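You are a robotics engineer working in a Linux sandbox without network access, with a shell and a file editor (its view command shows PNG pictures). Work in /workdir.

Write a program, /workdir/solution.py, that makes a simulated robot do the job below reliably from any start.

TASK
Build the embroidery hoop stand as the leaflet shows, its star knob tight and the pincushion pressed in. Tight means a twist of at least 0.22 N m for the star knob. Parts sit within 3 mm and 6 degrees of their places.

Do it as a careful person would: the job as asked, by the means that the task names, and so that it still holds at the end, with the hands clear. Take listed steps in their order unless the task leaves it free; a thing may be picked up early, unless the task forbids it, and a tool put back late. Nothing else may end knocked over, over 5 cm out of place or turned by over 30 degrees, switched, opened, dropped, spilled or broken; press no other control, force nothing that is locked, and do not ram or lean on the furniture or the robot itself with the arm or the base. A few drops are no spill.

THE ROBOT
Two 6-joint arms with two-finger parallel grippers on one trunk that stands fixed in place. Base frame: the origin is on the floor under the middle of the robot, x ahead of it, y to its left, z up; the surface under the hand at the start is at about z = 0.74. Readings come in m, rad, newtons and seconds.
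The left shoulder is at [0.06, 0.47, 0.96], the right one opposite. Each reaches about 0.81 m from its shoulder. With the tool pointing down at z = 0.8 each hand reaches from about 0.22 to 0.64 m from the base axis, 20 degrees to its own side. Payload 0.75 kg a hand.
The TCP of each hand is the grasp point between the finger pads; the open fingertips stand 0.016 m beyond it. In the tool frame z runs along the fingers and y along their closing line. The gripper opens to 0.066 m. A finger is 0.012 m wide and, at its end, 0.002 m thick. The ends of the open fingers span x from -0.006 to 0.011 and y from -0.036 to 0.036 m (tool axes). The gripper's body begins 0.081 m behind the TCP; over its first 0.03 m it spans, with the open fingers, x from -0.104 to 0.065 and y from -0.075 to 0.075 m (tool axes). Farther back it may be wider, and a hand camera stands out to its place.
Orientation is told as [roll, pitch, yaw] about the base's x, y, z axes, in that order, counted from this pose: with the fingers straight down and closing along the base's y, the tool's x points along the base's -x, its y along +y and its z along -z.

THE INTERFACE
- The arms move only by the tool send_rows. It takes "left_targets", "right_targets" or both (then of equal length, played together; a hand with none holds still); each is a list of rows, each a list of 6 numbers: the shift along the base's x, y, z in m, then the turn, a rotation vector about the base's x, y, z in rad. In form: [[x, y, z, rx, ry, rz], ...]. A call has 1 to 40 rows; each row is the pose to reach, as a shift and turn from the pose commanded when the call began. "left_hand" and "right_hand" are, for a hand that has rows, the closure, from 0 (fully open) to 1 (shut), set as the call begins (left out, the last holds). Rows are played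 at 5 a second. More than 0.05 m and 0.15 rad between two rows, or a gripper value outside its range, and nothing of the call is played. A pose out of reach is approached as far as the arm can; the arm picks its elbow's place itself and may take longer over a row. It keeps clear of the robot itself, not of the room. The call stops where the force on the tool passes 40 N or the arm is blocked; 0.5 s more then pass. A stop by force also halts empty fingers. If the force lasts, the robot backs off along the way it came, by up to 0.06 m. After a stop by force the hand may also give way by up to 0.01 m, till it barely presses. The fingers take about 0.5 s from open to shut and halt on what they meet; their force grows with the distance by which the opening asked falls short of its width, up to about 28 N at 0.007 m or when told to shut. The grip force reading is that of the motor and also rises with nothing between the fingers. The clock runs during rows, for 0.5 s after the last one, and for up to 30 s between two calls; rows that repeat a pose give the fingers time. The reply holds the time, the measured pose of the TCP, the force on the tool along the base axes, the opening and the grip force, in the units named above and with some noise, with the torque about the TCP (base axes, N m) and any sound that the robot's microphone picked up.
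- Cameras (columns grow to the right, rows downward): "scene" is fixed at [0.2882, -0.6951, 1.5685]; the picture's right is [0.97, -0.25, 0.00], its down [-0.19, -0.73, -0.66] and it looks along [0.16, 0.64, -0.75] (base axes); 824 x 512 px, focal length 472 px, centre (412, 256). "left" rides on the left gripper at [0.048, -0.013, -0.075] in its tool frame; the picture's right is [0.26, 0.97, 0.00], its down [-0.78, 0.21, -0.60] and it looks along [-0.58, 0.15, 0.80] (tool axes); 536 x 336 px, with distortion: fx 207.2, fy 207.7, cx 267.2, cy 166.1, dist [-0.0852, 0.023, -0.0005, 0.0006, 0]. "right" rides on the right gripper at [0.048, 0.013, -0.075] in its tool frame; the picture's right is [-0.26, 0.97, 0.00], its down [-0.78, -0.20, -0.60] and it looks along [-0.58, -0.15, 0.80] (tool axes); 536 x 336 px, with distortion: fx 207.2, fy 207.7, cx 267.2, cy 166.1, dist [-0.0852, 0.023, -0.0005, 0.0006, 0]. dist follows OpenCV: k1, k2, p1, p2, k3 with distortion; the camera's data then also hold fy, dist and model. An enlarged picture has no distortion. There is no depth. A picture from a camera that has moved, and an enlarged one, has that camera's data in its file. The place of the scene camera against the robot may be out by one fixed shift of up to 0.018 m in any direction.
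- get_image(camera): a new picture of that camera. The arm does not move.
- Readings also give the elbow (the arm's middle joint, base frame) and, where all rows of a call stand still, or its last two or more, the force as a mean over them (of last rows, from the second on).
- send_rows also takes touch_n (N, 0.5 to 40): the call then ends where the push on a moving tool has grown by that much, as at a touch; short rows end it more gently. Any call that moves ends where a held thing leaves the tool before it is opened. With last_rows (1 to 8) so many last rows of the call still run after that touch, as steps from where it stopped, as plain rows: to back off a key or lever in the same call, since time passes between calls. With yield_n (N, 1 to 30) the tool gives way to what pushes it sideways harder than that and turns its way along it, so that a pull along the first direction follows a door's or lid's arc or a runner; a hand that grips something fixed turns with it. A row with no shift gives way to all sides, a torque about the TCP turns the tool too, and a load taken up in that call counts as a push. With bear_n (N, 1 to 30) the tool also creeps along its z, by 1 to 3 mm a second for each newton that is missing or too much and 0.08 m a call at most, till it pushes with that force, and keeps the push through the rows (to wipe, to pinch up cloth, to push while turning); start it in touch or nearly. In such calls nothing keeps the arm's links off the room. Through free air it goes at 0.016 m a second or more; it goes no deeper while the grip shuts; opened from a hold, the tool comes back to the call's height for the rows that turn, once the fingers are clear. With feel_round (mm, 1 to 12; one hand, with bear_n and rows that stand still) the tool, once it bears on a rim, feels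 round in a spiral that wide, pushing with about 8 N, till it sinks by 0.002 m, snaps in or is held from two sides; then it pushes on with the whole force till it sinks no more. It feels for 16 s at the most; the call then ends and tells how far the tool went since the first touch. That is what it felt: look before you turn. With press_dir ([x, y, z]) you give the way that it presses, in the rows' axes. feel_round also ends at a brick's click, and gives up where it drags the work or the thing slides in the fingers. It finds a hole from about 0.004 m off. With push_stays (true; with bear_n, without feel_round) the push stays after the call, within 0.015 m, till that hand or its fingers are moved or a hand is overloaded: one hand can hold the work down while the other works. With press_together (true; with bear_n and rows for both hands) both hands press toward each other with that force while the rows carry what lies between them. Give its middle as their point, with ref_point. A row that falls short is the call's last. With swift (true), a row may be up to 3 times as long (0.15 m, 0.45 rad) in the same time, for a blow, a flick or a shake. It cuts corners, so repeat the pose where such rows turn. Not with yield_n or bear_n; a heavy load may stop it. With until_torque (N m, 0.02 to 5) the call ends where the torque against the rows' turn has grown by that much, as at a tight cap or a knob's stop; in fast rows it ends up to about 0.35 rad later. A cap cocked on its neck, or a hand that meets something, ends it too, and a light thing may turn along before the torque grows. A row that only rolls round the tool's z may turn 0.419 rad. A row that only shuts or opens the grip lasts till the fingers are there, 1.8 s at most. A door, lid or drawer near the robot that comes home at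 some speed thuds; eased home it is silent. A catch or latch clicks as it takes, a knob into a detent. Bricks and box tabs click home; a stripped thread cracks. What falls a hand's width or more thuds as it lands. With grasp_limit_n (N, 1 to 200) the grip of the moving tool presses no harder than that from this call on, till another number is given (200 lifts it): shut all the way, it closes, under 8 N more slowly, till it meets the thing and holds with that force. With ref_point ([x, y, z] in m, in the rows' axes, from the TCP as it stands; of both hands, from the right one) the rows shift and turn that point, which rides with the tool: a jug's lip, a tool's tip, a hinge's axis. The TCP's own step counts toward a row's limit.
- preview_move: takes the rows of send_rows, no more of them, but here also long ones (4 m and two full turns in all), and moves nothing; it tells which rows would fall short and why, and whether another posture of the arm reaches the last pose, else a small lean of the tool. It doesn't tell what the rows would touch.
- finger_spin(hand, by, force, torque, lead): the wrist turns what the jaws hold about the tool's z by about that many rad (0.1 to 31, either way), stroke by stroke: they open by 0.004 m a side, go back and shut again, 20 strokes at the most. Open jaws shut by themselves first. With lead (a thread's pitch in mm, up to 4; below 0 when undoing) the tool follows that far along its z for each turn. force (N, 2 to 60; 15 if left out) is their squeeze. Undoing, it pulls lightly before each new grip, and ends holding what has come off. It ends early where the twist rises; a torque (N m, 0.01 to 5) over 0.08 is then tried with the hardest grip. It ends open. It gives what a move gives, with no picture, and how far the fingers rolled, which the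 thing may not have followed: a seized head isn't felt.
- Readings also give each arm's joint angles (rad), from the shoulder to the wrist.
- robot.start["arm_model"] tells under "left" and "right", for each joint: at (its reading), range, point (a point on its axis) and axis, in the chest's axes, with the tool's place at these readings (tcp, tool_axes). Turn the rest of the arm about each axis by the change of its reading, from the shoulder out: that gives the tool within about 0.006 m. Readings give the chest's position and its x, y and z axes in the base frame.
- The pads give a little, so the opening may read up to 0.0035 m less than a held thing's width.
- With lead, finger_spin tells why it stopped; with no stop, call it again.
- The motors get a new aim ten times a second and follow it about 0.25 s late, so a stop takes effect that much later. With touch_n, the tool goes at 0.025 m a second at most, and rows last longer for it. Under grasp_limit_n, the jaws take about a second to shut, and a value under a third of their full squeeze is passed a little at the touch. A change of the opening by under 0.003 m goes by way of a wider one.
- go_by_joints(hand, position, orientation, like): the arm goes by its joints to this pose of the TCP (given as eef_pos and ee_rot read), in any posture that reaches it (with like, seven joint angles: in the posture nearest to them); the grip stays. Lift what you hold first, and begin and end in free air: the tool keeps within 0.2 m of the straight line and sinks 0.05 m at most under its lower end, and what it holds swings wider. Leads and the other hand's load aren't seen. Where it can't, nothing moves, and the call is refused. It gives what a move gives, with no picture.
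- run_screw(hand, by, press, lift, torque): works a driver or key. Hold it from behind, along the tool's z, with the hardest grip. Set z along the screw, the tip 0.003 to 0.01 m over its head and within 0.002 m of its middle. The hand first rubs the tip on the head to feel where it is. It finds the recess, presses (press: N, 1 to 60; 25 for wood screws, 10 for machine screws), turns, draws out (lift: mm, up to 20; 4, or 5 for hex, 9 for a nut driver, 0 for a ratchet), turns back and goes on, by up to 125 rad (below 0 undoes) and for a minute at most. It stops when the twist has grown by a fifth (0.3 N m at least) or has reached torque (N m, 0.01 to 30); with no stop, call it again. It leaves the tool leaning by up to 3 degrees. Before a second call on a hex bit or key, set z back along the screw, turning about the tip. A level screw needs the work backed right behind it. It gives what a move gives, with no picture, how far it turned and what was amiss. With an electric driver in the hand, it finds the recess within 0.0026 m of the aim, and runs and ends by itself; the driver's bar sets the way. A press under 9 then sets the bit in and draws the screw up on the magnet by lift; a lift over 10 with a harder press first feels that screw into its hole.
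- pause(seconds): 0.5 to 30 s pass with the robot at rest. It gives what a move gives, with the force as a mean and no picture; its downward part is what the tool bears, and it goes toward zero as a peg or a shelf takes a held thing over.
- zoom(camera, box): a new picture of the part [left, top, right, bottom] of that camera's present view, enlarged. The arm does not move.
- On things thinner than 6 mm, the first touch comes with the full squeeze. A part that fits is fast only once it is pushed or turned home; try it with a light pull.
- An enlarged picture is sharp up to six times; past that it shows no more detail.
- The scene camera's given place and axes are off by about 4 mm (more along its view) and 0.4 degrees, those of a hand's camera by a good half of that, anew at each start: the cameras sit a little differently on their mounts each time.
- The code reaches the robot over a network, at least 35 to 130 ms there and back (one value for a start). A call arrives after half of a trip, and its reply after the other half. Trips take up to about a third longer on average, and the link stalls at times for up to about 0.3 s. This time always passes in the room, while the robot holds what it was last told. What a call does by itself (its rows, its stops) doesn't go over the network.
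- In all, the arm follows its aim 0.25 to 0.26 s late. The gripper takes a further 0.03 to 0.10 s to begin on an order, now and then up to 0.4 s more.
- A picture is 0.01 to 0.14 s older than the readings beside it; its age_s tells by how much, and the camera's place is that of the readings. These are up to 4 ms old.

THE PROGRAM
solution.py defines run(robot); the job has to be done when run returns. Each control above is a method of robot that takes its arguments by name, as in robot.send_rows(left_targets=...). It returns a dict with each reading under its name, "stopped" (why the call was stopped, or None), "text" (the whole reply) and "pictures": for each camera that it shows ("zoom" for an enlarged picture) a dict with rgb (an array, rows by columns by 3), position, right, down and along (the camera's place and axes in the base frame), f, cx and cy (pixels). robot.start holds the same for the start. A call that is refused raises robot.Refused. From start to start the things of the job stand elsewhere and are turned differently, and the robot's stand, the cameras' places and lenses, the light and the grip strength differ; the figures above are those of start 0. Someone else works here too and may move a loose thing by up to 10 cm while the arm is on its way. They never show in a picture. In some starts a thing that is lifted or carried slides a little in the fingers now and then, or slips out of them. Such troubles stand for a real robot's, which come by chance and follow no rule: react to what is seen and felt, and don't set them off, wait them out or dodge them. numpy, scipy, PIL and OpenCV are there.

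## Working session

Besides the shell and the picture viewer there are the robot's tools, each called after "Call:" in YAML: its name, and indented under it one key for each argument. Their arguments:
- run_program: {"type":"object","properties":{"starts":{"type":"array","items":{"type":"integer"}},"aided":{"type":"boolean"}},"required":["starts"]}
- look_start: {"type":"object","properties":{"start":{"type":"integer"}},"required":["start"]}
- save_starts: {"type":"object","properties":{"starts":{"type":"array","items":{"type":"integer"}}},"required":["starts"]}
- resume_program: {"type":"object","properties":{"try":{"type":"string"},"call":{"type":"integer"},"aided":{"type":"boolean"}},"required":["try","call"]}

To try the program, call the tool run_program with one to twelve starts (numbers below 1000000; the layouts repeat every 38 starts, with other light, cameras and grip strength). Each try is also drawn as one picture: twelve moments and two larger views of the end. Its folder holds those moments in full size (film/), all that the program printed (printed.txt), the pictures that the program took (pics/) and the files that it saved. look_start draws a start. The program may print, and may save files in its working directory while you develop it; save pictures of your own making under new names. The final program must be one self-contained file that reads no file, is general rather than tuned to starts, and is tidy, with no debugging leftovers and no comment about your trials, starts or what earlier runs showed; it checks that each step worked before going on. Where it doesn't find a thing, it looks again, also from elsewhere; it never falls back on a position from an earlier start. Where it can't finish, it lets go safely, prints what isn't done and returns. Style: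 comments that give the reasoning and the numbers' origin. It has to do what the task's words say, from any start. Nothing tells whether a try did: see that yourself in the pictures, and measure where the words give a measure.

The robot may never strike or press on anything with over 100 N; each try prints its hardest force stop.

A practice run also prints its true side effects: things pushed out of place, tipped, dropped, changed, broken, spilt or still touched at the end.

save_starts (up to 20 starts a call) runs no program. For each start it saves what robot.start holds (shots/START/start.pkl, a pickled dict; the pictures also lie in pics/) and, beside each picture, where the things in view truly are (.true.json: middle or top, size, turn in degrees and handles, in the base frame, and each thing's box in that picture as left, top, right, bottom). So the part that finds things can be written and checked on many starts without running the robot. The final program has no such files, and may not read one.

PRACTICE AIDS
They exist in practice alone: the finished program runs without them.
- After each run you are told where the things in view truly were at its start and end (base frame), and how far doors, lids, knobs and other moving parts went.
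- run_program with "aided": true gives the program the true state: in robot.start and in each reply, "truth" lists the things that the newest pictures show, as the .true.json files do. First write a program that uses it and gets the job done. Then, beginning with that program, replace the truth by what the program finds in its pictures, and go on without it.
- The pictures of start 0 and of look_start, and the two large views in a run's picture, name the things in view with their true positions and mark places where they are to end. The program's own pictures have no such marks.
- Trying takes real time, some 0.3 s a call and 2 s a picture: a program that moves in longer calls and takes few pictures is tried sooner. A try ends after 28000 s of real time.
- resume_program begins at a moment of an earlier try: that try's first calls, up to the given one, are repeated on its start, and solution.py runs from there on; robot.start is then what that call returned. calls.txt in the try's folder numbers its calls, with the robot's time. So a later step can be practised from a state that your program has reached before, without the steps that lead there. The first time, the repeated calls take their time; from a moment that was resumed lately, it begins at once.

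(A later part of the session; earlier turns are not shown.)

```bash
cd /workdir; cat src/a_geom.py src/b_shape.py src/c_parts.py
```

```text
import collections
import functools
import itertools

import cv2
import numpy as np
from scipy.spatial import ConvexHull
from scipy.spatial.transform import Rotation

MM = 1e-3
DEG = np.pi / 180
TABLE_Z = 0.74  # given with the robot
EX, EY, EZ = np.eye(3)


# ---------------------------------------------------------------- poses

def turn(vector):
    return cv2.Rodrigues(np.asarray(vector, float))[0]


def turn_of(R):
    return Rotation.from_matrix(R).as_rotvec()


def pose(R=np.eye(3), at=(0, 0, 0)):
    T = np.eye(4)
    T[:3, :3], T[:3, 3] = R, at
    return T


def upright(at, yaw=0.0):
    return pose(turn(EZ * yaw), at)


def inverse(T):
    return pose(T[:3, :3].T, -T[:3, :3].T @ T[:3, 3])


def carry(T, points):
    """The points as placed by a pose, or by each of a stack of poses."""
    return np.asarray(points) @ T[..., :3, :3].swapaxes(-1, -2) + (T[:, None, :3, 3] if T.ndim > 2 else T[:3, 3])


def shifted(T, by):
    """Either may be a stack."""
    step = np.zeros(np.shape(by)[:-1] + (4, 4))
    step[..., :3, 3] = by
    return T + step


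def nudged(T, twist):
    """T shifted by twist[:3] and turned about its own origin by twist[3:]."""
    return pose(turn(twist[3:]) @ T[:3, :3], T[:3, 3] + twist[:3])


def twist_between(A, B):
    """The twist with nudged(A, twist) == B."""
    return np.r_[B[:3, 3] - A[:3, 3], turn_of(B[:3, :3] @ A[:3, :3].T)]


def length(v):
    return np.linalg.norm(v, axis=-1)


def unit(v):
    return v / np.maximum(length(v), 1e-12)[..., None]


def swing(a, b):
    """The smallest rotation that takes the direction a to the direction b."""
    axis = np.cross(a, b)
    if length(axis) < 1e-9:
        axis = np.cross(a, np.eye(3)[np.argmin(np.abs(a))]) * 1e-9
    return turn(unit(axis) * np.arctan2(length(axis), a @ b))


def tilt_of(T):
    return np.arccos(np.clip(T[2, 2], -1, 1))


def yaw_of(T):
    return np.arctan2(T[1, 0], T[0, 0])


def heading(angle):
    return np.stack([np.cos(angle), np.sin(angle), 0 * angle], -1)


def grid(*axes):
    return np.stack(np.meshgrid(*axes, indexing="ij"), -1).reshape(-1, len(axes))


# ---------------------------------------------------------------- shapes

class Shape:
    """A solid made of convex pieces (given in mm), with points along its edges.

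    The distance function tells what hides what and what would touch what; the
    edge points are what is looked for in the pictures.
    """

    def __init__(self, spacing):
        self.spacing = spacing * MM
        self.solids, self.holes, self.paints = [], [], []
        self._sharp, self._round, self._skin = [], [np.zeros((0, 12))], []

    def _between(self, a, b):
        n = max(1, int(length(b - a) / self.spacing + 0.47))
        return a + (b - a) * ((np.arange(n) + 0.5) / n)[:, None]

    def _add(self, distance, paint):
        if paint is None:
            self.holes.append(distance)
        else:
            self.solids.append(distance)
            self.paints.append(paint)
        return self

    def hull(self, corners, paint):
        """The convex hull of the corners; without a paint it is cut away."""
        corners = np.asarray(corners, float) * MM
        hull = ConvexHull(corners)
        planes = hull.equations
        for i, (face, neighbours) in enumerate(zip(hull.simplices, hull.neighbors)):
            for k, j in enumerate(neighbours):
                if i < j and planes[i, :3] @ planes[j, :3] < 0.99:
                    a, b = corners[np.delete(face, k)]
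                    self._sharp += [np.r_[p, unit(b - a)] for p in self._between(a, b)]
        planes = np.unique(planes.round(9), axis=0)
        return self._add(lambda P: (planes[:, :3] @ P.T + planes[:, 3:]).max(0), paint)

    def box(self, x, y, z, paint):
        return self.hull(list(itertools.product(x, y, z)), paint)

    def lathe(self, profile, paint, at=(0, 0), lobes=0.0, smooth=False):
        """A convex, anticlockwise (radius, height) profile turned about a vertical axis.

        lobes is the depth of a five-fold wave in the radius; a smooth profile
        has no corners to be seen.
        """
        profile, lobes = np.asarray(profile, float) * MM, lobes * MM
        centre = np.r_[at, 0] * MM
        ends = np.roll(profile, -1, 0)
        normals = unit(ends - profile)[:, ::-1] * [1, -1]
        real = (profile[:, 0] > 0) | (ends[:, 0] > 0)

        def ring(r, z, angle):
            wave = lobes * np.cos(5 * angle)
            along = (r + wave)[:, None] * heading(angle + np.pi / 2) \
                - (5 * lobes * np.sin(5 * angle))[:, None] * heading(angle)
            return centre + (r + wave)[:, None] * heading(angle) + z * EZ, unit(along)

        # A curved face shows an edge only where it turns away from the eye. Keep
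        # the seams between its facets, with the normals to either side.
        for k in np.flatnonzero(profile[:, 0] > 0):
            angles = np.linspace(0, 2 * np.pi, max(14, int(2 * np.pi * profile[k, 0] / self.spacing)), endpoint=False)
            if smooth:
                sides = [nr * heading(angles) + nz * EZ for nr, nz in normals[[k - 1, k]]]
                self._round.append(np.hstack([*ring(*profile[k], angles), *sides]))
            else:
                self._sharp += list(np.hstack(ring(*profile[k], angles)))
        seams = np.arange(72) * 5 * DEG
        for a, b in zip(profile[real], ends[real]):
            dr, dz = unit(b - a)
            for r, z in self._between(a, b) if abs(dz) > 1e-6 else []:
                sides = [unit(np.cross(ring(r, z, angle)[1], dr * heading(angle) + dz * EZ))
                         for angle in (seams - 2.5 * DEG, seams + 2.5 * DEG)]
                self._round.append(np.hstack([ring(r, z, seams)[0], dr * heading(seams) + dz * EZ, *sides]))
        normals, offsets = normals[real], (normals * profile).sum(1)[real, None]

        def distance(P):
            x, y = P[:, 0] - centre[0], P[:, 1] - centre[1]
            r = np.sqrt(x * x + y * y) - (lobes * np.cos(5 * np.arctan2(y, x)) if lobes else 0)
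            return (normals[:, :1] * r + normals[:, 1:] * P[:, 2] - offsets).max(0)

        return self._add(distance, paint)

    def rod(self, r, z0, z1, paint, at=(0, 0), bore=0.0, bevel=(0, 0)):
        """A cylinder or tube, with bevels at its lower and upper outer edge."""
        low = [(r - bevel[0], z0), (r, z0 + bevel[0])] if bevel[0] else [(r, z0)]
        high = [(r, z1 - bevel[1]), (r - bevel[1], z1)] if bevel[1] else [(r, z1)]
        return self.lathe([(bore, z0)] + low + high + [(bore, z1)], paint, at)

    def distance(self, P):
        """Signed distance of points from the surface (a lower bound near corners)."""
        d = np.min([solid(P) for solid in self.solids], 0)
        for hole in self.holes:
            d = np.maximum(d, -hole(P))
        return d

    def done(self):
        """Drop the edges that are buried or cut away, by probing all round each."""
        sharp = np.array(self._sharp)
        P, along = sharp[:, :3], sharp[:, 3:]
        u = unit(np.cross(along, [0.31, 0.52, 0.79]))
        angle = (np.arange(24) + 0.5) * 15 * DEG
        probes = np.cos(angle)[:, None, None] * u + np.sin(angle)[:, None, None] * np.cross(along, u)
        free = self.distance((P + 0.15 * MM * probes).reshape(-1, 3)).reshape(24, -1) > 0
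        count = free.sum(0)
        keep = (count > 2) & (count < 22) & (np.abs(count - 12) > 1)
        self.sharp = np.hstack([P, along, unit((probes * free[..., None]).sum(0))])[keep]
        seams = np.vstack(self._round)
        out = unit(seams[:, 6:9] + seams[:, 9:])
        keep = (self.distance(seams[:, :3] + 0.1 * MM * out) > 0) \
            & (self.distance(seams[:, :3] - 0.1 * MM * out) < 0)
        self.seams = np.hstack([seams[:, :6], out, seams[:, 6:]])[keep]
        points = np.vstack([self.sharp[:, :3], self.seams[:, :3]])
        self.low, self.high = points.min(0), points.max(0)
        self.centre = (self.low + self.high) / 2
        self.radius = length(points - self.centre).max()
        points = points[np.argsort(-length(points - self.centre))]  # so that thinning keeps the corners
        self.points, self.few = (points[np.unique((points / (cell * MM)).round(), axis=0, return_index=True)[1]]
                                 for cell in (4, 11))
        return self

    def sketch(self):
        """A few edge points with their tangents, the main paint, and 32 points each within and just round the shape."""
        rng = np.random.default_rng(0)
        lines = np.vstack([self.sharp[:, :6], rng.permutation(self.seams[:, :6])[::24]])
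        gap = 3 * MM + 0.03 * self.radius
        points = rng.uniform(self.low - gap * np.array([2, 2, 0]), self.high + gap * np.array([2, 2, 0]), (6000, 3))
        distance = self.distance(points)
        inside = points[distance < -1.2 * MM]
        paints = np.array(self.paints)[np.argmin([solid(inside) for solid in self.solids], 0)]
        paint = max(self.paints, key=lambda paint: inside[paints == paint, 2].sum())  # what is on top shows most
        spots = np.vstack([inside[paints == paint][:32], points[(distance > gap) & (distance < 2 * gap)][:32]])
        return lines[np.linspace(0, len(lines) - 1, 64).astype(int)], paint, spots

    def edges(self, eye):
        """Rows of (point, tangent, outward, is outline) for the edges that face the eye."""
        to_eye = unit(eye - self.sharp[:, :3]) * 0.2 * MM
        facing = self.distance(self.sharp[:, :3] + to_eye) > 0
        outline = self.distance(self.sharp[:, :3] - to_eye) > 0
        to_eye = eye - self.seams[:, :3]
        limb = (to_eye * self.seams[:, 9:12]).sum(1) * (to_eye * self.seams[:, 12:]).sum(1) < 0
        return np.vstack([np.c_[self.sharp, outline][facing], np.c_[self.seams[limb, :9], np.ones(limb.sum())]])

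    def hides(self, P, eye, margin=0.0):
        """Which of the points are hidden from the eye by this shape grown by margin."""
        way, far = unit(eye - P), length(eye - P)
        slope = np.where(np.abs(way) < 1e-9, 1e-9, way)
        a, b = (self.low - margin - P) / slope, (self.high + margin - P) / slope
        t = np.maximum(np.minimum(a, b).max(1), 0.3 * MM)
        end = np.minimum(np.maximum(a, b).min(1), far - 20 * MM)
        hidden = np.zeros(len(P), bool)
        live = np.flatnonzero(t < end)
        for step in range(40):
            if not len(live):
                break
            d = self.distance(P[live] + t[live, None] * way[live]) - margin
            hidden[live[d < 0]] = True
            t[live] += np.maximum(d, (0.5 + 0.15 * step) * MM)
            live = live[(d >= 0) & (t[live] < end[live])]
        return hidden


class Body:
    """Something with a pose in its parent's frame, or in the room's if it has none."""

    def __init__(self, name, shape=None, local=np.eye(4), parent=None, margin=0.0):
        self.name, self.shape, self.local, self.parent = name, shape, local, parent
        self.margin = margin  # how much larger than its shape it may look

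    @property
    def T(self):
        return self.local if self.parent is None else self.parent.T @ self.local

    @property
    def centre(self):
        return carry(self.T, self.shape.centre)

    @property
    def points(self):
        return carry(self.T, self.shape.points)

    def chain(self):
        return [self] + (self.parent.chain() if self.parent else [])

    def attach(self, parent):
        T = self.T
        self.parent, self.local = parent, T if parent is None else inverse(parent.T) @ T

    def distance(self, P):
        return self.shape.distance(carry(inverse(self.T), P))


# ---------------------------------------------------------------- the kit and the gripper
# All sizes are in mm, measured from enlarged pictures. A part's origin is the
# middle of its underside, with z up as it sits in the finished stand.

POST, PIN, SOCKET = (-35, 0), (82, 42), (82, -38)  # places on the base
LEG_CIRCLE = 60  # radius on which the four legs stand
SLABS = {"board": 16, "base": 24}  # what other things can lie on, and how high
TENONS = {"leg": 11, "pincushion": 10}  # what can stand in a hole, and how deep
HOMES = {"leg": [(x, -60) for x in (-90, -30, 30, 90)], "pincushion": [(0, 55)]}  # those holes, in the legs' board
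PEGS = [(-30, -120), (90, -120)]  # spare pegs on that board


def base_shape():
    return (Shape(3).box((-115, 115), (-75, 75), (2.6, 24), "wood")  # the slab stands on low feet
            .box((-44, -26), (-6, 6), (24, 71.2), "steel")
            .box((-43, -27), (-5, 5), (71.2, 73), "steel")
            .rod(3.85, 73, 91.2, "steel", at=POST, bevel=(0, 1))
            .rod(2.7, 24, 54, "brass", at=PIN, bevel=(0, 1))
            .rod(6.5, 12, 24, None, at=SOCKET).done())


def cross_arm_shape(paint, notch, web, slot):
    shape = Shape(2.5).box((-76, 76), (-16, 16), (0, 14), paint).box((-16.45, 16.45), (-16, 16), notch, None)
    shape.box((-slot[0], slot[0]), (-slot[1], slot[1]), web, None)
    for x in (-LEG_CIRCLE, LEG_CIRCLE):
        shape.rod(4.3, 0, 14, None, at=(x, 0))
    return shape.done()


def inner_hoop_shape():
    shape = Shape(3).rod(76, 3, 17, "wood", bore=69, bevel=(0, 1.5)).rod(80.5, 0, 3, "wood", bore=69)
    for k in (1, -1):
        shape.box((50 * k, 72 * k), (-10, 10), (0, 12), "wood").rod(4.7, 0, 12, None, at=(k * LEG_CIRCLE, 0))
        shape.box((-10, 10), (50 * k, 72 * k), (0, 12), "wood").rod(4.7, 0, 12, None, at=(0, k * LEG_CIRCLE))
    return shape.done()


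def outer_hoop_shape():
    shape = Shape(3).rod(83, 0, 13.7, "dark", bore=76.8)
    for k in (1, -1):
        shape.box((5.2 * k, 10.8 * k), (-94, -81), (2.3, 11.5), "brass")
    thumb_screw = [(x, -89.7 + 4.5 * np.cos(a), 7 + 4.5 * np.sin(a))
                   for x in (-24, -14) for a in np.arange(6) * 60 * DEG]
    return shape.hull(thumb_screw, "brass").done()


def knob_shape():
    return (Shape(1.5).lathe([(0, 8), (18, 8), (18, 22), (0, 22)], "black", lobes=1.3)
            .rod(18.6, 7, 8, "black").rod(9, 0, 7, "black").done())


def cushion_shape():
    dome = [(19.9 * np.cos(a), 28.4 + 15.3 * np.sin(a)) for a in np.arange(-12, 90, 10) * DEG]
    return (Shape(2).rod(6.3, 0, 12.4, "wood", bevel=(1, 0)).rod(19.6, 12.4, 25.3, "wood")
            .lathe([(0, dome[0][1]), *dome, (0, 43.7)], "red", smooth=True).done())


def spool_shape():
    return (Shape(1.5).rod(13, 0, 3.1, "wood", bore=3.5).rod(10, 3.1, 36.9, "rose", bore=3.5)
            .rod(12.4, 5.2, 34.8, "rose", bore=3.5).rod(13, 36.9, 40, "wood", bore=3.5).done())


def leg_shape():
    return (Shape(1.5).rod(4, 0, 11, "wood", bevel=(1, 0)).rod(7, 11, 82, "wood")
            .rod(4, 82, 92, "wood", bevel=(0, 1)).done())


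SHAPES = {
    "base": base_shape(),
    "board": Shape(5).box((-120, 120), (-150, 150), (0, 16), "green").done(),
    "peg": Shape(2).rod(3.2, 16, 29, "wood").done(),
    "spool": spool_shape(),
    "pincushion": cushion_shape(),
    "column": Shape(2).rod(20.8, 0, 36, "dark", bore=11.1).done(),
    "dark arm": cross_arm_shape("dark", notch=(7, 14), web=(0, 7), slot=(9.45, 6.45)),
    "pale arm": cross_arm_shape("wood", notch=(0, 7), web=(7, 14), slot=(6.45, 9.45)),
    "washer": Shape(1.5).rod(13.6, 0, 6, "brass", bore=4.25).done(),
    "knob": knob_shape(),
    "leg": leg_shape(),
    "inner hoop": inner_hoop_shape(),
    "outer hoop": outer_hoop_shape(),
}


def finger_shape(side, sections):
    """A piece of a finger, in the tool's axes, from sections (z, x from, x to, y from, y to)."""
    corners = [(x, side * y, z) for z, x0, x1, y0, y1 in sections for x in (x0, x1) for y in (y0, y1)]
    return Shape(2).hull(corners, "black")


FINGER = [(16, -1.27, 8.27, 0, 2), (-15, -11.6, 15.15, 2.65, 13.5), (-35, -18, 20, 4, 22),
          (-42, -21, 28, 5, 24), (-52, -22, 28, 5, 25), (-58, -17, 21, 6, 25), (-72, -17, 21, 6, 25)]
FINGER_PIECES = {side: [finger_shape(side, FINGER[a:b]).done() for a, b in ((0, 2), (1, 3), (2, 6), (5, 7))]
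                 for side in (1, -1)}


def palm_shape():
    shape = Shape(6).box((-18, 23), (-75, 75), (-93, -71), "black").box((-24, 26), (-75, 75), (-98, -93), "black")
    shape.box((-36, 33), (-35, 35), (-215, -90), "black")
    camera, bracket = [(23, -83), (49, -94), (64, -83), (55, -72)], [(-100, -97), (-111, -119), (-68, -140), (-36, -125)]
    for outline, half_width in ((camera, 24), (bracket, 30)):
        shape.hull([(x, y, z) for x, z in outline for y in (-half_width, half_width)], "black")
    return shape.done()


PALM = palm_shape()
```

```bash
cd /workdir; cat src/d_vision.py src/e_hand.py
```

```text
# ---------------------------------------------------------------- fitting shapes to pictures

FAINT = 0.02  # grain and noise have slopes of about 0.01 a pixel, real edges of 0.03 and more


def camera_pose(picture):
    axes = np.column_stack([picture["right"], picture["down"], picture["along"]])
    u, _, vt = np.linalg.svd(axes)
    return pose(u @ vt, picture["position"])


def sample(image, uv):
    """Bilinear values at (rows, columns, 2) places; pixel centres lie at half numbers."""
    uv = (uv - 0.5).astype(np.float32)
    return cv2.remap(image, uv[..., 0], uv[..., 1], cv2.INTER_LINEAR, borderMode=cv2.BORDER_CONSTANT)


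class View:
    """An enlarged (so undistorted) picture and the camera body that took it."""

    # Log brightness and two log colour ratios. The ratios count more, as shadows
    # and wood grain hardly change them.
    CHANNELS = np.array([[1 / 3, 1 / 3, 1 / 3], [1.3, -1.3, 0], [0, 1.0, -1.0]], np.float32)

    def __init__(self, picture, camera):
        self.rgb, self.camera = picture["rgb"], camera
        self.f, self.c = picture["f"], np.array([picture["cx"], picture["cy"]])
        self.size = np.array(self.rgb.shape[1::-1])
        self.image = cv2.transform(np.log(self.rgb.astype(np.float32) + 30), self.CHANNELS)
        self.covered = np.zeros(self.rgb.shape[:2], np.uint8)  # where the robot is in the way
        self._slopes, self._fields = {}, []

    def slopes(self, level):
        """The picture's gradient across and down, at 1 / 2**level of its size."""
        if level not in self._slopes:
            w, h = self.size >> level
            image = cv2.resize(self.image[:h << level, :w << level], (w, h), interpolation=cv2.INTER_AREA)
            image = cv2.GaussianBlur(image, (0, 0), 0.6 if level else 0.9)
            self._slopes[level] = [cv2.Sobel(image, -1, dx, 1 - dx, scale=1 / 8) for dx in (1, 0)]
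        return self._slopes[level]

    def field(self, level):
        """Edge directions (as doubled angles), smeared over about 2**level pixels."""
        if not self._fields:
            gx, gy = self.slopes(0)
            power = (gx * gx + gy * gy).sum(2, keepdims=True)
            doubled = np.dstack([(gx * gx - gy * gy).sum(2), 2 * (gx * gy).sum(2)])
            self._fields.append(doubled * power / (power ** 2 + FAINT ** 4))
            self._fields[0][self.covered > 0] = 0
        while len(self._fields) <= level:
            w, h = self.size >> len(self._fields)
            blurred = cv2.GaussianBlur(self._fields[-1], (0, 0), 1.4)[:2 * h, :2 * w]
            self._fields.append(1.6 * cv2.resize(blurred, (w, h), interpolation=cv2.INTER_AREA))
        return self._fields[level]

    def agreement(self, uv, normal, blur):
        """How well edges with these normals agree with the picture within blur pixels of uv."""
        level = int(np.clip(np.log2(blur) + 0.5, 0, 5))
        found = sample(self.field(level), uv / 2 ** level)
        nx, ny = normal[..., 0], normal[..., 1]
        return np.clip(found[..., 0] * (nx * nx - ny * ny) + found[..., 1] * 2 * nx * ny, -0.3, 1)

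    @property
    def eye(self):
        return self.camera.T[:3, 3]

    def project(self, P):
        Q = carry(inverse(self.camera.T), P)
        depth = np.maximum(Q[..., 2], 1 * MM)
        return self.c + self.f * Q[..., :2] / depth[..., None], depth

    def holds(self, uv):
        inside = np.clip(uv, 3, self.size - 3)
        return (uv == inside).all(-1) & (self.covered[inside[..., 1].astype(int), inside[..., 0].astype(int)] == 0)

    def cover(self, points):
        """Disregard the part of the picture that the points span."""
        uv, depth = self.project(points)
        uv = uv[depth > 5 * MM].clip(-1e4, 1e4).astype(np.int32)
        if len(uv) > 2:
            outline = cv2.convexHull(uv)
            cv2.fillConvexPoly(self.covered, outline, 1)
            cv2.polylines(self.covered, [outline], True, 1, 14)


def hidden_from(eye, P, blockers):
    hidden = np.zeros(len(P), bool)
    sights = unit(P - eye)
    for body in blockers:
        back = inverse(body.T)
        to_body = body.centre - eye
        near = to_body @ to_body - (sights @ to_body) ** 2 < (body.shape.radius + body.margin) ** 2
        live = np.flatnonzero(near & ~hidden)
        if len(live):
            hidden[live] = body.shape.hides(carry(back, P[live]), carry(back, eye), body.margin)
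    return hidden


class Trace:
    """The visible edge points of one body in one view, and the edges found near them."""

    def __init__(self, view, body, blockers):
        self.view, self.body = view, body
        T = body.T
        eye = carry(inverse(T), view.eye)
        edges = body.shape.edges(eye)
        edges = edges[view.holds(view.project(carry(T, edges[:, :3]))[0])]
        starts = edges[:, :3] + 0.2 * MM * edges[:, 6:9]
        blockers = [b for b in blockers if b is not body and b is not view.camera.parent]
        self.edges = edges[~body.shape.hides(starts, eye) & ~hidden_from(view.eye, carry(T, starts), blockers)]
        self.locate()

    def locate(self):
        view, T = self.view, self.body.T
        self.uv, depth = view.project(carry(T, self.edges[:, :3]))
        along = view.project(carry(T, self.edges[:, :3] + 0.1 * MM * self.edges[:, 3:6]))[0] - self.uv
        self.normal = unit(along)[:, ::-1] * [1, -1]
        self.scale = view.f / depth
        # Points closer together than 6 px tell nothing new, and inner creases
        # are fainter and less sharply placed than outlines.
        spacing = length(along) * self.body.shape.spacing / (0.1 * MM)
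        self.share = np.minimum(spacing / 6, 1) * np.where(self.edges[:, 9] > 0, 1, 0.4)

    def look(self, reach):
        """Find the edges in the picture within reach (m) across each point."""
        view = self.view
        self.locate()
        self.reach = np.maximum(reach * self.scale, 2.5)
        level = int(np.clip(np.log2(np.median(self.reach) / 5), 0, 3))
        n = min(int(self.reach.max()) >> level, 16) + 2
        steps = np.arange(-n, n + 1)
        places = self.uv[:, None] / 2 ** level + steps[:, None] * self.normal[:, None]
        gx, gy = (sample(g, places) for g in view.slopes(level))
        nx, ny = self.normal.T[..., None, None]
        slope = length(gx * nx + gy * ny)
        before, here, after = slope[:, :-2], slope[:, 1:-1], slope[:, 2:]
        clear = np.maximum(here - 1.2 * length(gx * ny - gy * nx)[:, 1:-1], 0)
        peak = (here > before) & (here >= after)
        # Sharpening leaves faint echoes beside a strong edge.
        floor = np.maximum(FAINT, 0.35 * clear.max(1, keepdims=True))
        self.strength = peak * clear ** 2 / (clear ** 2 + floor ** 2)
        fine = 0.5 * (after - before) / np.maximum(2 * here - before - after, 1e-9)
        self.offset = (steps[1:-1] + np.clip(fine, -0.5, 0.5)) * 2 ** level

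    def match(self, tightness):
        """Points in the room, their distance (px) from the likeliest edge, and its credit."""
        P = carry(self.body.T, self.edges[:, :3])
        moved = ((self.view.project(P)[0] - self.uv) * self.normal).sum(1)
        gap = self.offset - moved[:, None]
        width = np.maximum(self.reach * tightness, 1.0)[:, None]
        credit = self.strength * np.exp(-0.5 * (gap / width) ** 2)
        best = np.arange(len(P)), credit.argmax(1)
        return P, gap[best], credit[best]

    def pull(self, P):
        """How a shift of each point in the room moves it across its edge (px per m)."""
        C = self.view.camera.T
        Q = carry(inverse(C), P)
        inward = -(self.normal * Q[:, :2]).sum(1) / Q[:, 2]
        return (np.c_[self.normal, inward] * (self.view.f / Q[:, 2:])) @ C[:3, :3].T


def spread(shift, tilt, yaw=None, height=None):
    """Standard deviations (mm, degrees) of a pose as a twist."""
    return np.r_[np.array([shift, shift, shift if height is None else height]) * MM,
                 np.array([tilt, tilt, tilt if yaw is None else yaw]) * DEG]


def lying(shift, yaw):
    """The spread of something that can only slide on what it lies on."""
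    return spread(shift, 0.03, yaw, 0.05)


class Fit:
    """Moves the free bodies until the seen bodies' edges lie on those in the pictures.

    free maps each body that may move (a part, a hand, a camera) to the spread of
    its pose, in its parent's axes; reaches are the search widths (mm), coarse to
    fine. Afterwards support() tells how well each body was borne out.
    """

    def __init__(self, views, seen, free, blockers=(), reaches=(5, 2.5, 1.2, 0.6), priors=None):
        self.free = free
        self.priors = {body: body.local for body in free} | (priors or {})
        self.slot = {body: list(range(6 * i, 6 * i + 6)) for i, body in enumerate(free)}
        for i, reach in enumerate(reaches):
            if i == 0 or i == len(reaches) - 2:
                traces = [Trace(view, body, blockers) for view in views for body in seen]
                self.traces = [trace for trace in traces if len(trace.edges) > 3]
            for trace in self.traces:
                trace.look(reach * MM)
            for tightness in (0.7, 0.45, 0.3) if free else ():
                self._step(tightness)

    def _step(self, tightness):
        stiffness = 1 / np.concatenate(list(self.free.values())) ** 2
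        self.information = np.diag(stiffness)
        drive = stiffness * np.concatenate([twist_between(b.local, self.priors[b]) for b in self.free])
        for trace in self.traces:
            P, gap, credit = trace.match(tightness)
            pull = trace.pull(P)
            columns, J = [], [np.zeros((len(P), 0))]
            seen, seeing = trace.body.chain(), trace.view.camera.chain()
            for body in self.free:
                sign = (body in seen) - (body in seeing)
                if sign:
                    axes = sign * (body.parent.T[:3, :3] if body.parent else np.eye(3))
                    columns += self.slot[body]
                    J += [pull @ axes, np.cross(P - body.T[:3, 3], pull) @ axes]
            J = np.hstack(J)
            # An edge is good to 0.4 px and a model to 0.1 mm, and neighbours err alike,
            # so about six points count as one measurement.
            variance = 6 * (0.4 ** 2 + (0.1 * MM * trace.scale) ** 2 + (0.15 * trace.reach * tightness) ** 2)
            weight = trace.share * credit / variance
            self.information[np.ix_(columns, columns)] += J.T @ (J * weight[:, None])
            drive[columns] += J.T @ (gap * weight)
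        step = np.linalg.solve(self.information, drive)
        for body in self.free:
            body.local = nudged(body.local, step[self.slot[body]])

    def support(self, *bodies, view=None):
        """(share of the bodies' visible edges that was found, how many points that is)."""
        found = total = 0.0
        for trace in self.traces:
            if trace.body in bodies and view in (None, trace.view):
                found += trace.share @ trace.match(0.6)[2]
                total += trace.share.sum()
        return found / max(total, 1.0), found

    def covariance(self, body):
        return np.linalg.inv(self.information)[np.ix_(self.slot[body], self.slot[body])]


def search(views, seen, body, sigma, blockers=(), blurs=(3, 3, 1.5, 1.5, 0.8)):
    """Move one body to where the seen edges agree best with the pictures.

    Fit only finds the nearest agreement; this tries poses all over the spread
    sigma and breeds the best of them, looking ever more sharply (blurs, mm).
    """
    axes = body.parent.T[:3, :3] if body.parent else np.eye(3)
    groups = []
    for view, other in itertools.product(views, seen):
        sign = (body in other.chain()) - (body in view.camera.chain())
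        trace = Trace(view, other, blockers) if sign else None
        if trace and len(trace.edges) > 3:
            every = len(trace.edges) // 120 + 1
            P = carry(other.T, trace.edges[::every, :3])
            motions = [np.broadcast_to(a, P.shape) for a in axes.T] + [np.cross(a, P - body.T[:3, 3]) for a in axes.T]
            uv = trace.uv[::every]
            J = np.array([(view.project(P + sign * 1e-5 * m)[0] - uv).ravel() * 1e5 for m in motions])
            groups.append((view, uv, J, trace.normal[::every], trace.share[::every] * every, np.median(trace.scale)))
    if not groups:
        return
    total = sum(group[4].sum() for group in groups)
    rng = np.random.default_rng(0)
    tries = rng.normal(size=(2500, 6)) * rng.uniform(0, 1.3, (2500, 1))
    for blur in blurs:
        merit = sum(view.agreement(uv + (tries * sigma @ J).reshape(len(tries), -1, 2), normal, blur * MM * scale)
                    @ share for view, uv, J, normal, share, scale in groups) / total
        best = tries[np.argsort(0.003 * (tries ** 2).sum(1) - merit)[:40]]
        a, b, c = rng.integers(len(best), size=(3, 800))
        size = rng.uniform(0, 0.6, (800, 1))
        tries = np.vstack([best, best[a] + size * (best[b] - best[c] + 0.15 * blur * rng.normal(size=(800, 6)))])
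    body.local = nudged(body.local, best[0] * sigma)


# ---------------------------------------------------------------- one arm

class Trouble(Exception):
    """A step did not go as meant; the text says how."""


class Moved(Trouble):
    """A thing is not where it was."""

    def __init__(self, body):
        super().__init__(f"the {body.name} is not where it was")
        self.body = body


class Lost(Exception):
    """The job cannot go on; the text says why."""


OPEN = 0.066
DOWN = np.diag([-1.0, 1, -1])  # the tool's axes at a reading of no turn
SIGHT = unit(np.array([-0.3, 0, 1]))  # a hand camera's line of sight just clear of the fingertips, in tool axes
UPPER_ARM, FOREARM, WRIST = 0.30585, 0.3, 0.1997  # from arm_model
# Joints here are: waist, lean of the upper arm, bend of the elbow, and the wrist's
# roll, pitch and roll. The limits are arm_model's, less room for corrections; the
# pitch keeps clear of zero, where the two rolls would fall in line.
LOWEST = np.array([-2.0, -1.0, 0.39, -2.6, 0.25, -2.95])
HIGHEST = np.array([2.0, 1.38, 2.6, 2.6, 2.12, 2.95])
# A joint hangs this far beyond its aim under the arm's weight, and trails it by
# the band when moving, from friction (rad, from slow ramps each way).
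SAG = np.array([0, 22, 13, 0, 1, 0]) * 1e-3
BAND = np.array([6.3, 14.5, 13, 3, 3, 5]) * 1e-3
# The least turn that gets a joint sliding properly, and the side from which one arrives that
# need not turn at all: backed off like this, their shifts of the fingertips mostly cancel.
RUN_UP = np.array([6, 8, 8, 15, 15, 15]) * 1e-3
IDLE_WAY = np.array([1, 1, 1, -1, -1, 1])


def tool_pose(at, bearing, tilt=0.0):
    """The fingers down, then swung by tilt towards the bearing, with the camera on the near side."""
    return pose(turn(EZ * bearing) @ turn(-EY * tilt) @ DOWN, at)


class Hand(Body):
    """An arm with its gripper and camera. Its pose is the best guess of where the tool truly is."""

    def __init__(self, robot, side):
        super().__init__(side, PALM, margin=3 * MM)
        self.robot = robot
        start = robot.start
        self.shoulder = np.add(start["chest position"], start["arm_model"][side]["point"][1])
        self.fingers = [(k, Body("finger", shape, parent=self, margin=(0.7 + i) * MM))
                        for k, shapes in FINGER_PIECES.items() for i, shape in enumerate(shapes)]
        self.tips = [body for k, body in self.fingers if body.shape is FINGER_PIECES[k][0]]
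        self.held, self.held_width = None, 0.0
        self.errors, self.doubt = np.zeros(22), np.eye(22)  # see flaws()
        self.drift = np.eye(4)  # what the last look showed beyond those errors
        self.trim, self.way, self.arrivals = np.zeros(6), np.zeros(6), 0  # see aim() and approach()
        self.command = None
        self.note(start)
        self.told_mount = inverse(self.T) @ camera_pose(start["pictures"][side])
        self.camera = Body(side, local=self.told_mount, parent=self)

    @property
    def pieces(self):
        return [self] + [body for _, body in self.fingers]

    # Kinematics.

    def joints(self, T):
        """The joint angles for one tool pose or a stack of them, elbow up."""
        wrist = T[..., :3, 3] - WRIST * T[..., :3, 2] - self.shoulder
        waist = np.arctan2(wrist[..., 1], wrist[..., 0])
        bend = np.arccos(np.clip((length(wrist) ** 2 - UPPER_ARM ** 2 - FOREARM ** 2)
                                 / (2 * UPPER_ARM * FOREARM), -1, 1))
        lean = np.arctan2(length(wrist[..., :2]), wrist[..., 2]) \
            - np.arctan2(FOREARM * np.sin(bend), UPPER_ARM + FOREARM * np.cos(bend))
        forearm = Rotation.from_euler("ZY", np.stack([waist, lean + bend], -1)).as_matrix()
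        M = forearm.swapaxes(-1, -2) @ T[..., :3, :3]
        return np.stack([waist, lean, bend, np.arctan2(M[..., 1, 2], M[..., 0, 2]),
                         np.arccos(np.clip(M[..., 2, 2], -1, 1)), np.arctan2(M[..., 2, 1], -M[..., 2, 0])], -1)

    def links(self, q):
        """The places of shoulder, elbow and wrist."""
        elbow = self.shoulder + UPPER_ARM * (np.sin(q[1]) * heading(q[0]) + np.cos(q[1]) * EZ)
        return self.shoulder, elbow, elbow + FOREARM * (np.sin(q[1] + q[2]) * heading(q[0]) + np.cos(q[1] + q[2]) * EZ)

    def tool(self, q):
        R = turn(EZ * q[0]) @ turn(EY * (q[1] + q[2])) @ turn(EZ * q[3]) @ turn(EY * q[4]) @ turn(EZ * q[5])
        return pose(R, self.links(q)[2] + WRIST * R[:, 2])

    def jacobian(self, q):
        T = self.tool(q)
        return np.array([twist_between(T, self.tool(q + 1e-5 * step)) for step in np.eye(6)]).T * 1e5

    def strain(self, T):
        """A cost that grows towards the joints' limits and is infinite beyond them."""
        q = self.joints_for(T)
        room = np.minimum(q - LOWEST, HIGHEST - q)
        cost = np.maximum(1 - room / [0.3, 0.1, 0.45, 0.6, 0.3, 0.2], 0) ** 2 @ [1, 1, 2, 1, 1, 2]
        return np.where(room.min(-1) > 0, cost, np.inf)

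    def raised(self, T, by):
        """Tool poses lifted by so much, and drawn in as far as the reach demands."""
        T = shifted(T, by * EZ)
        for _ in range(6):
            q = self.joints_for(T)
            excess = (UPPER_ARM + FOREARM) * (np.cos(q[..., 2] / 2) - np.cos(LOWEST[2] / 2))
            if excess.max() < 0.5 * MM:
                break
            T[..., :3, 3] -= heading(q[..., 0]) * np.maximum(excess, 0)[..., None]
        return T

    def viewing(self, target, bearing, tilt, distance):
        """The tool pose whose camera has the target in plain sight at this distance."""
        R = tool_pose(0, bearing, tilt)[:3, :3]
        return pose(R, target - R @ (self.camera.local[:3, 3] + distance * SIGHT))

    # From the readings to the true pose.

    def flaws(self, q, errors):
        """The stand's pose, the joints' misreadings at q, and the tool's seat on the wrist.

        The 22 errors count in their typical sizes. A joint misreads by its zero
        and by its give under the weight that it bears.
        """
        _, lean, bend, roll, pitch, _ = np.moveaxis(q, -1, 0)
        out, up = np.sin(lean + bend), np.cos(lean + bend)
        give = errors[17:] * DEG
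        misreading = errors[:6] * 2 * DEG + np.stack([
            0 * out, give[0] * np.sin(lean) + give[1] * out, give[2] * out,
            give[3] * out * np.sin(roll) * np.sin(pitch),
            give[4] * (up * np.sin(pitch) + out * np.cos(roll) * np.cos(pitch)), 0 * out], -1)
        stand = nudged(pose(at=self.shoulder), np.r_[errors[6:11], 0] * spread(14, 0.5, 0, 8)) @ pose(at=-self.shoulder)
        return stand, misreading, nudged(np.eye(4), errors[11:17] * spread(4, 1))

    def truly(self, q, errors):
        stand, misreading, seat = self.flaws(q, errors)
        return stand @ self.tool(q + misreading) @ seat

    def joints_for(self, T):
        """The joints' readings at which the tool truly is at T (or at each of a stack)."""
        stand, _, seat = self.flaws(self.q, self.errors)
        q = self.joints(inverse(stand) @ T @ inverse(seat @ self.drift))
        return q - self.flaws(q - self.flaws(q, self.errors)[1], self.errors)[1]

    def effects(self, q):
        T = self.truly(q, self.errors)
        return np.array([twist_between(T, self.truly(q, self.errors + step)) for step in np.eye(22) / 100]).T * 100

    def learn(self, q, seen, covariance):
        """One Kalman step on the errors; what they leave unexplained is about 0.7 mm and 0.2 degrees."""
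        A = self.effects(q)
        gain = self.doubt @ A.T @ np.linalg.inv(A @ self.doubt @ A.T + covariance + np.diag(spread(0.7, 0.2) ** 2))
        self.errors = self.errors + gain @ twist_between(self.truly(q, self.errors), seen)
        self.doubt = self.doubt - gain @ A @ self.doubt

    def uncertainty(self, q):
        A = self.effects(q)
        return np.sqrt(np.diag(A @ self.doubt @ A.T) + spread(1.2, 0.35) ** 2)

    def place_at(self, read):
        self.q = self.joints(read)
        self.local = self.truly(self.q, self.errors) @ self.drift

    def believe(self):
        """Keep the pose that a fit has just given this hand."""
        self.drift = inverse(self.truly(self.q, self.errors)) @ self.local

    def note(self, reply):
        self.reply = reply
        self.width = float(np.clip(reply[self.name + "_gripper_width"], 0, OPEN))
        for k, finger in self.fingers:
            finger.local = pose(at=EY * k * self.width / 2)
        axes = Rotation.from_euler("xyz", reply[self.name + "_ee_rot"]).as_matrix() @ DOWN
        self.place_at(pose(axes, reply[self.name + "_eef_pos"]))

    # Moving.

    def anchor(self):
        """Rows count from the commanded pose, which is not told: command a known one, right here."""
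        self.way = np.zeros(6)
        self.command = self.aim(self.q)
        try:
            self.note(self.robot.go_by_joints(
                hand=self.name, position=self.command[:3, 3].tolist(), like=self.reply[self.name + "_joint angles"],
                orientation=Rotation.from_matrix(self.command[:3, :3] @ DOWN).as_euler("xyz").tolist()))
        except self.robot.Refused:
            pass  # the guess is a few millimetres out, which the trim takes up

    def aim(self, q):
        """The command that brings the joints to q, allowing for sag and for friction against their way."""
        return self.tool(q - SAG + self.trim + BAND * self.way)

    def send(self, commands, **options):
        if self.command is None:
            self.anchor()
        rows, last = [], self.command
        for T in commands:
            twist = twist_between(last, T)
            n = int(max(length(twist[:3]) / 0.048, length(twist[3:]) / 0.145)) + 1
            rows += [nudged(last, twist * (i + 1) / n) for i in range(n)]
            last = T
        for i in range(0, len(rows), 40):
            batch = rows[i:i + 40]
            targets = {self.name + "_targets": [twist_between(self.command, T).tolist() for T in batch]}
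            self.note(self.robot.send_rows(**targets, **options))
            self.command = batch[-1]
            if self.reply["stopped"]:
                self.command = None
                raise Trouble(f"the {self.name} arm stopped: {self.reply['stopped']}")

    def arrived(self, q):
        """Trim away what the joints have missed q by in free air, the more warily the more often that was done here."""
        #D dump('arrive', self.name, self.arrivals, q, self.way, self.q - (q + self.trim + BAND * self.way), self.held and self.held.name)
        self.trim = self.trim + np.clip(q - self.q, -0.02, 0.02) / (1.25 + 0.5 * min(self.arrivals, 3))
        self.arrivals += 1

    def follow(self, path, **options):
        """Take the tool through a stack of poses; the last is held for a row, to settle."""
        commands, last = [], self.q
        for q in self.joints_for(np.array(path)):
            self.way = np.clip(self.way + (q - last) / 1e-3, -1, 1)
            commands.append(self.aim(q))
            last = q
        if last[2] < 0.1 or abs(last[5]) > 3.08:
            raise Trouble(f"the {self.name} arm does not reach there")
        self.send(commands + commands[-1:], **options)

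    def line(self, T, step=15 * MM, **options):
        """Move straight to T, by step a row at most."""
        twist = twist_between(self.T, T)
        n = int(max(length(twist[:3]), 0.15 * length(twist[3:])) / step) + 1
        self.follow([nudged(self.T, twist * (i + 1) / n) for i in range(n)], **options)

    def rise(self, by, step=10 * MM, **options):
        self.line(self.raised(self.T, by), step, **options)

    def approach(self, T, out=EZ, run_up=12 * MM, free=True, **options):
        """Come down on T from run_up along out, as exactly as the joints allow.

        Small corrections only make them stick and jump. But when each is backed
        off and then arrives from the same side, the tool lands within 0.6 mm of
        where it did before; so what it missed by in free air can be trimmed away.
        """
        run_up = max(run_up, (self.T - T)[:3, 3] @ out)
        heights = run_up * np.linspace(1, 0, int(run_up / (9 * MM)) + 3) ** 1.3  # slowest at the end
        path = self.joints_for(self.raised(shifted(T, heights[:, None] * out), 0))
        travel = path[-1] - path[0]
        way = np.where(np.abs(travel) > 1.5e-3, np.sign(travel), IDLE_WAY)
        self.way = -way
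        commands = [self.aim(path[0] - way * np.maximum(RUN_UP - np.abs(travel), 0))] * 2
        self.way = way
        self.send(commands + [self.aim(q) for q in (*path[1:], path[-1])], **options)
        if free:
            self.arrived(path[-1])

    def set_jaws(self, width):
        if self.command is None:
            self.anchor()
        self.send([self.command] * 2, **self.jaws(width))

    def jaws(self, width):
        """The option that opens the jaws so far as a move begins."""
        return {self.name + "_hand": float(np.clip(1 - width / OPEN, 0, 1))}
```

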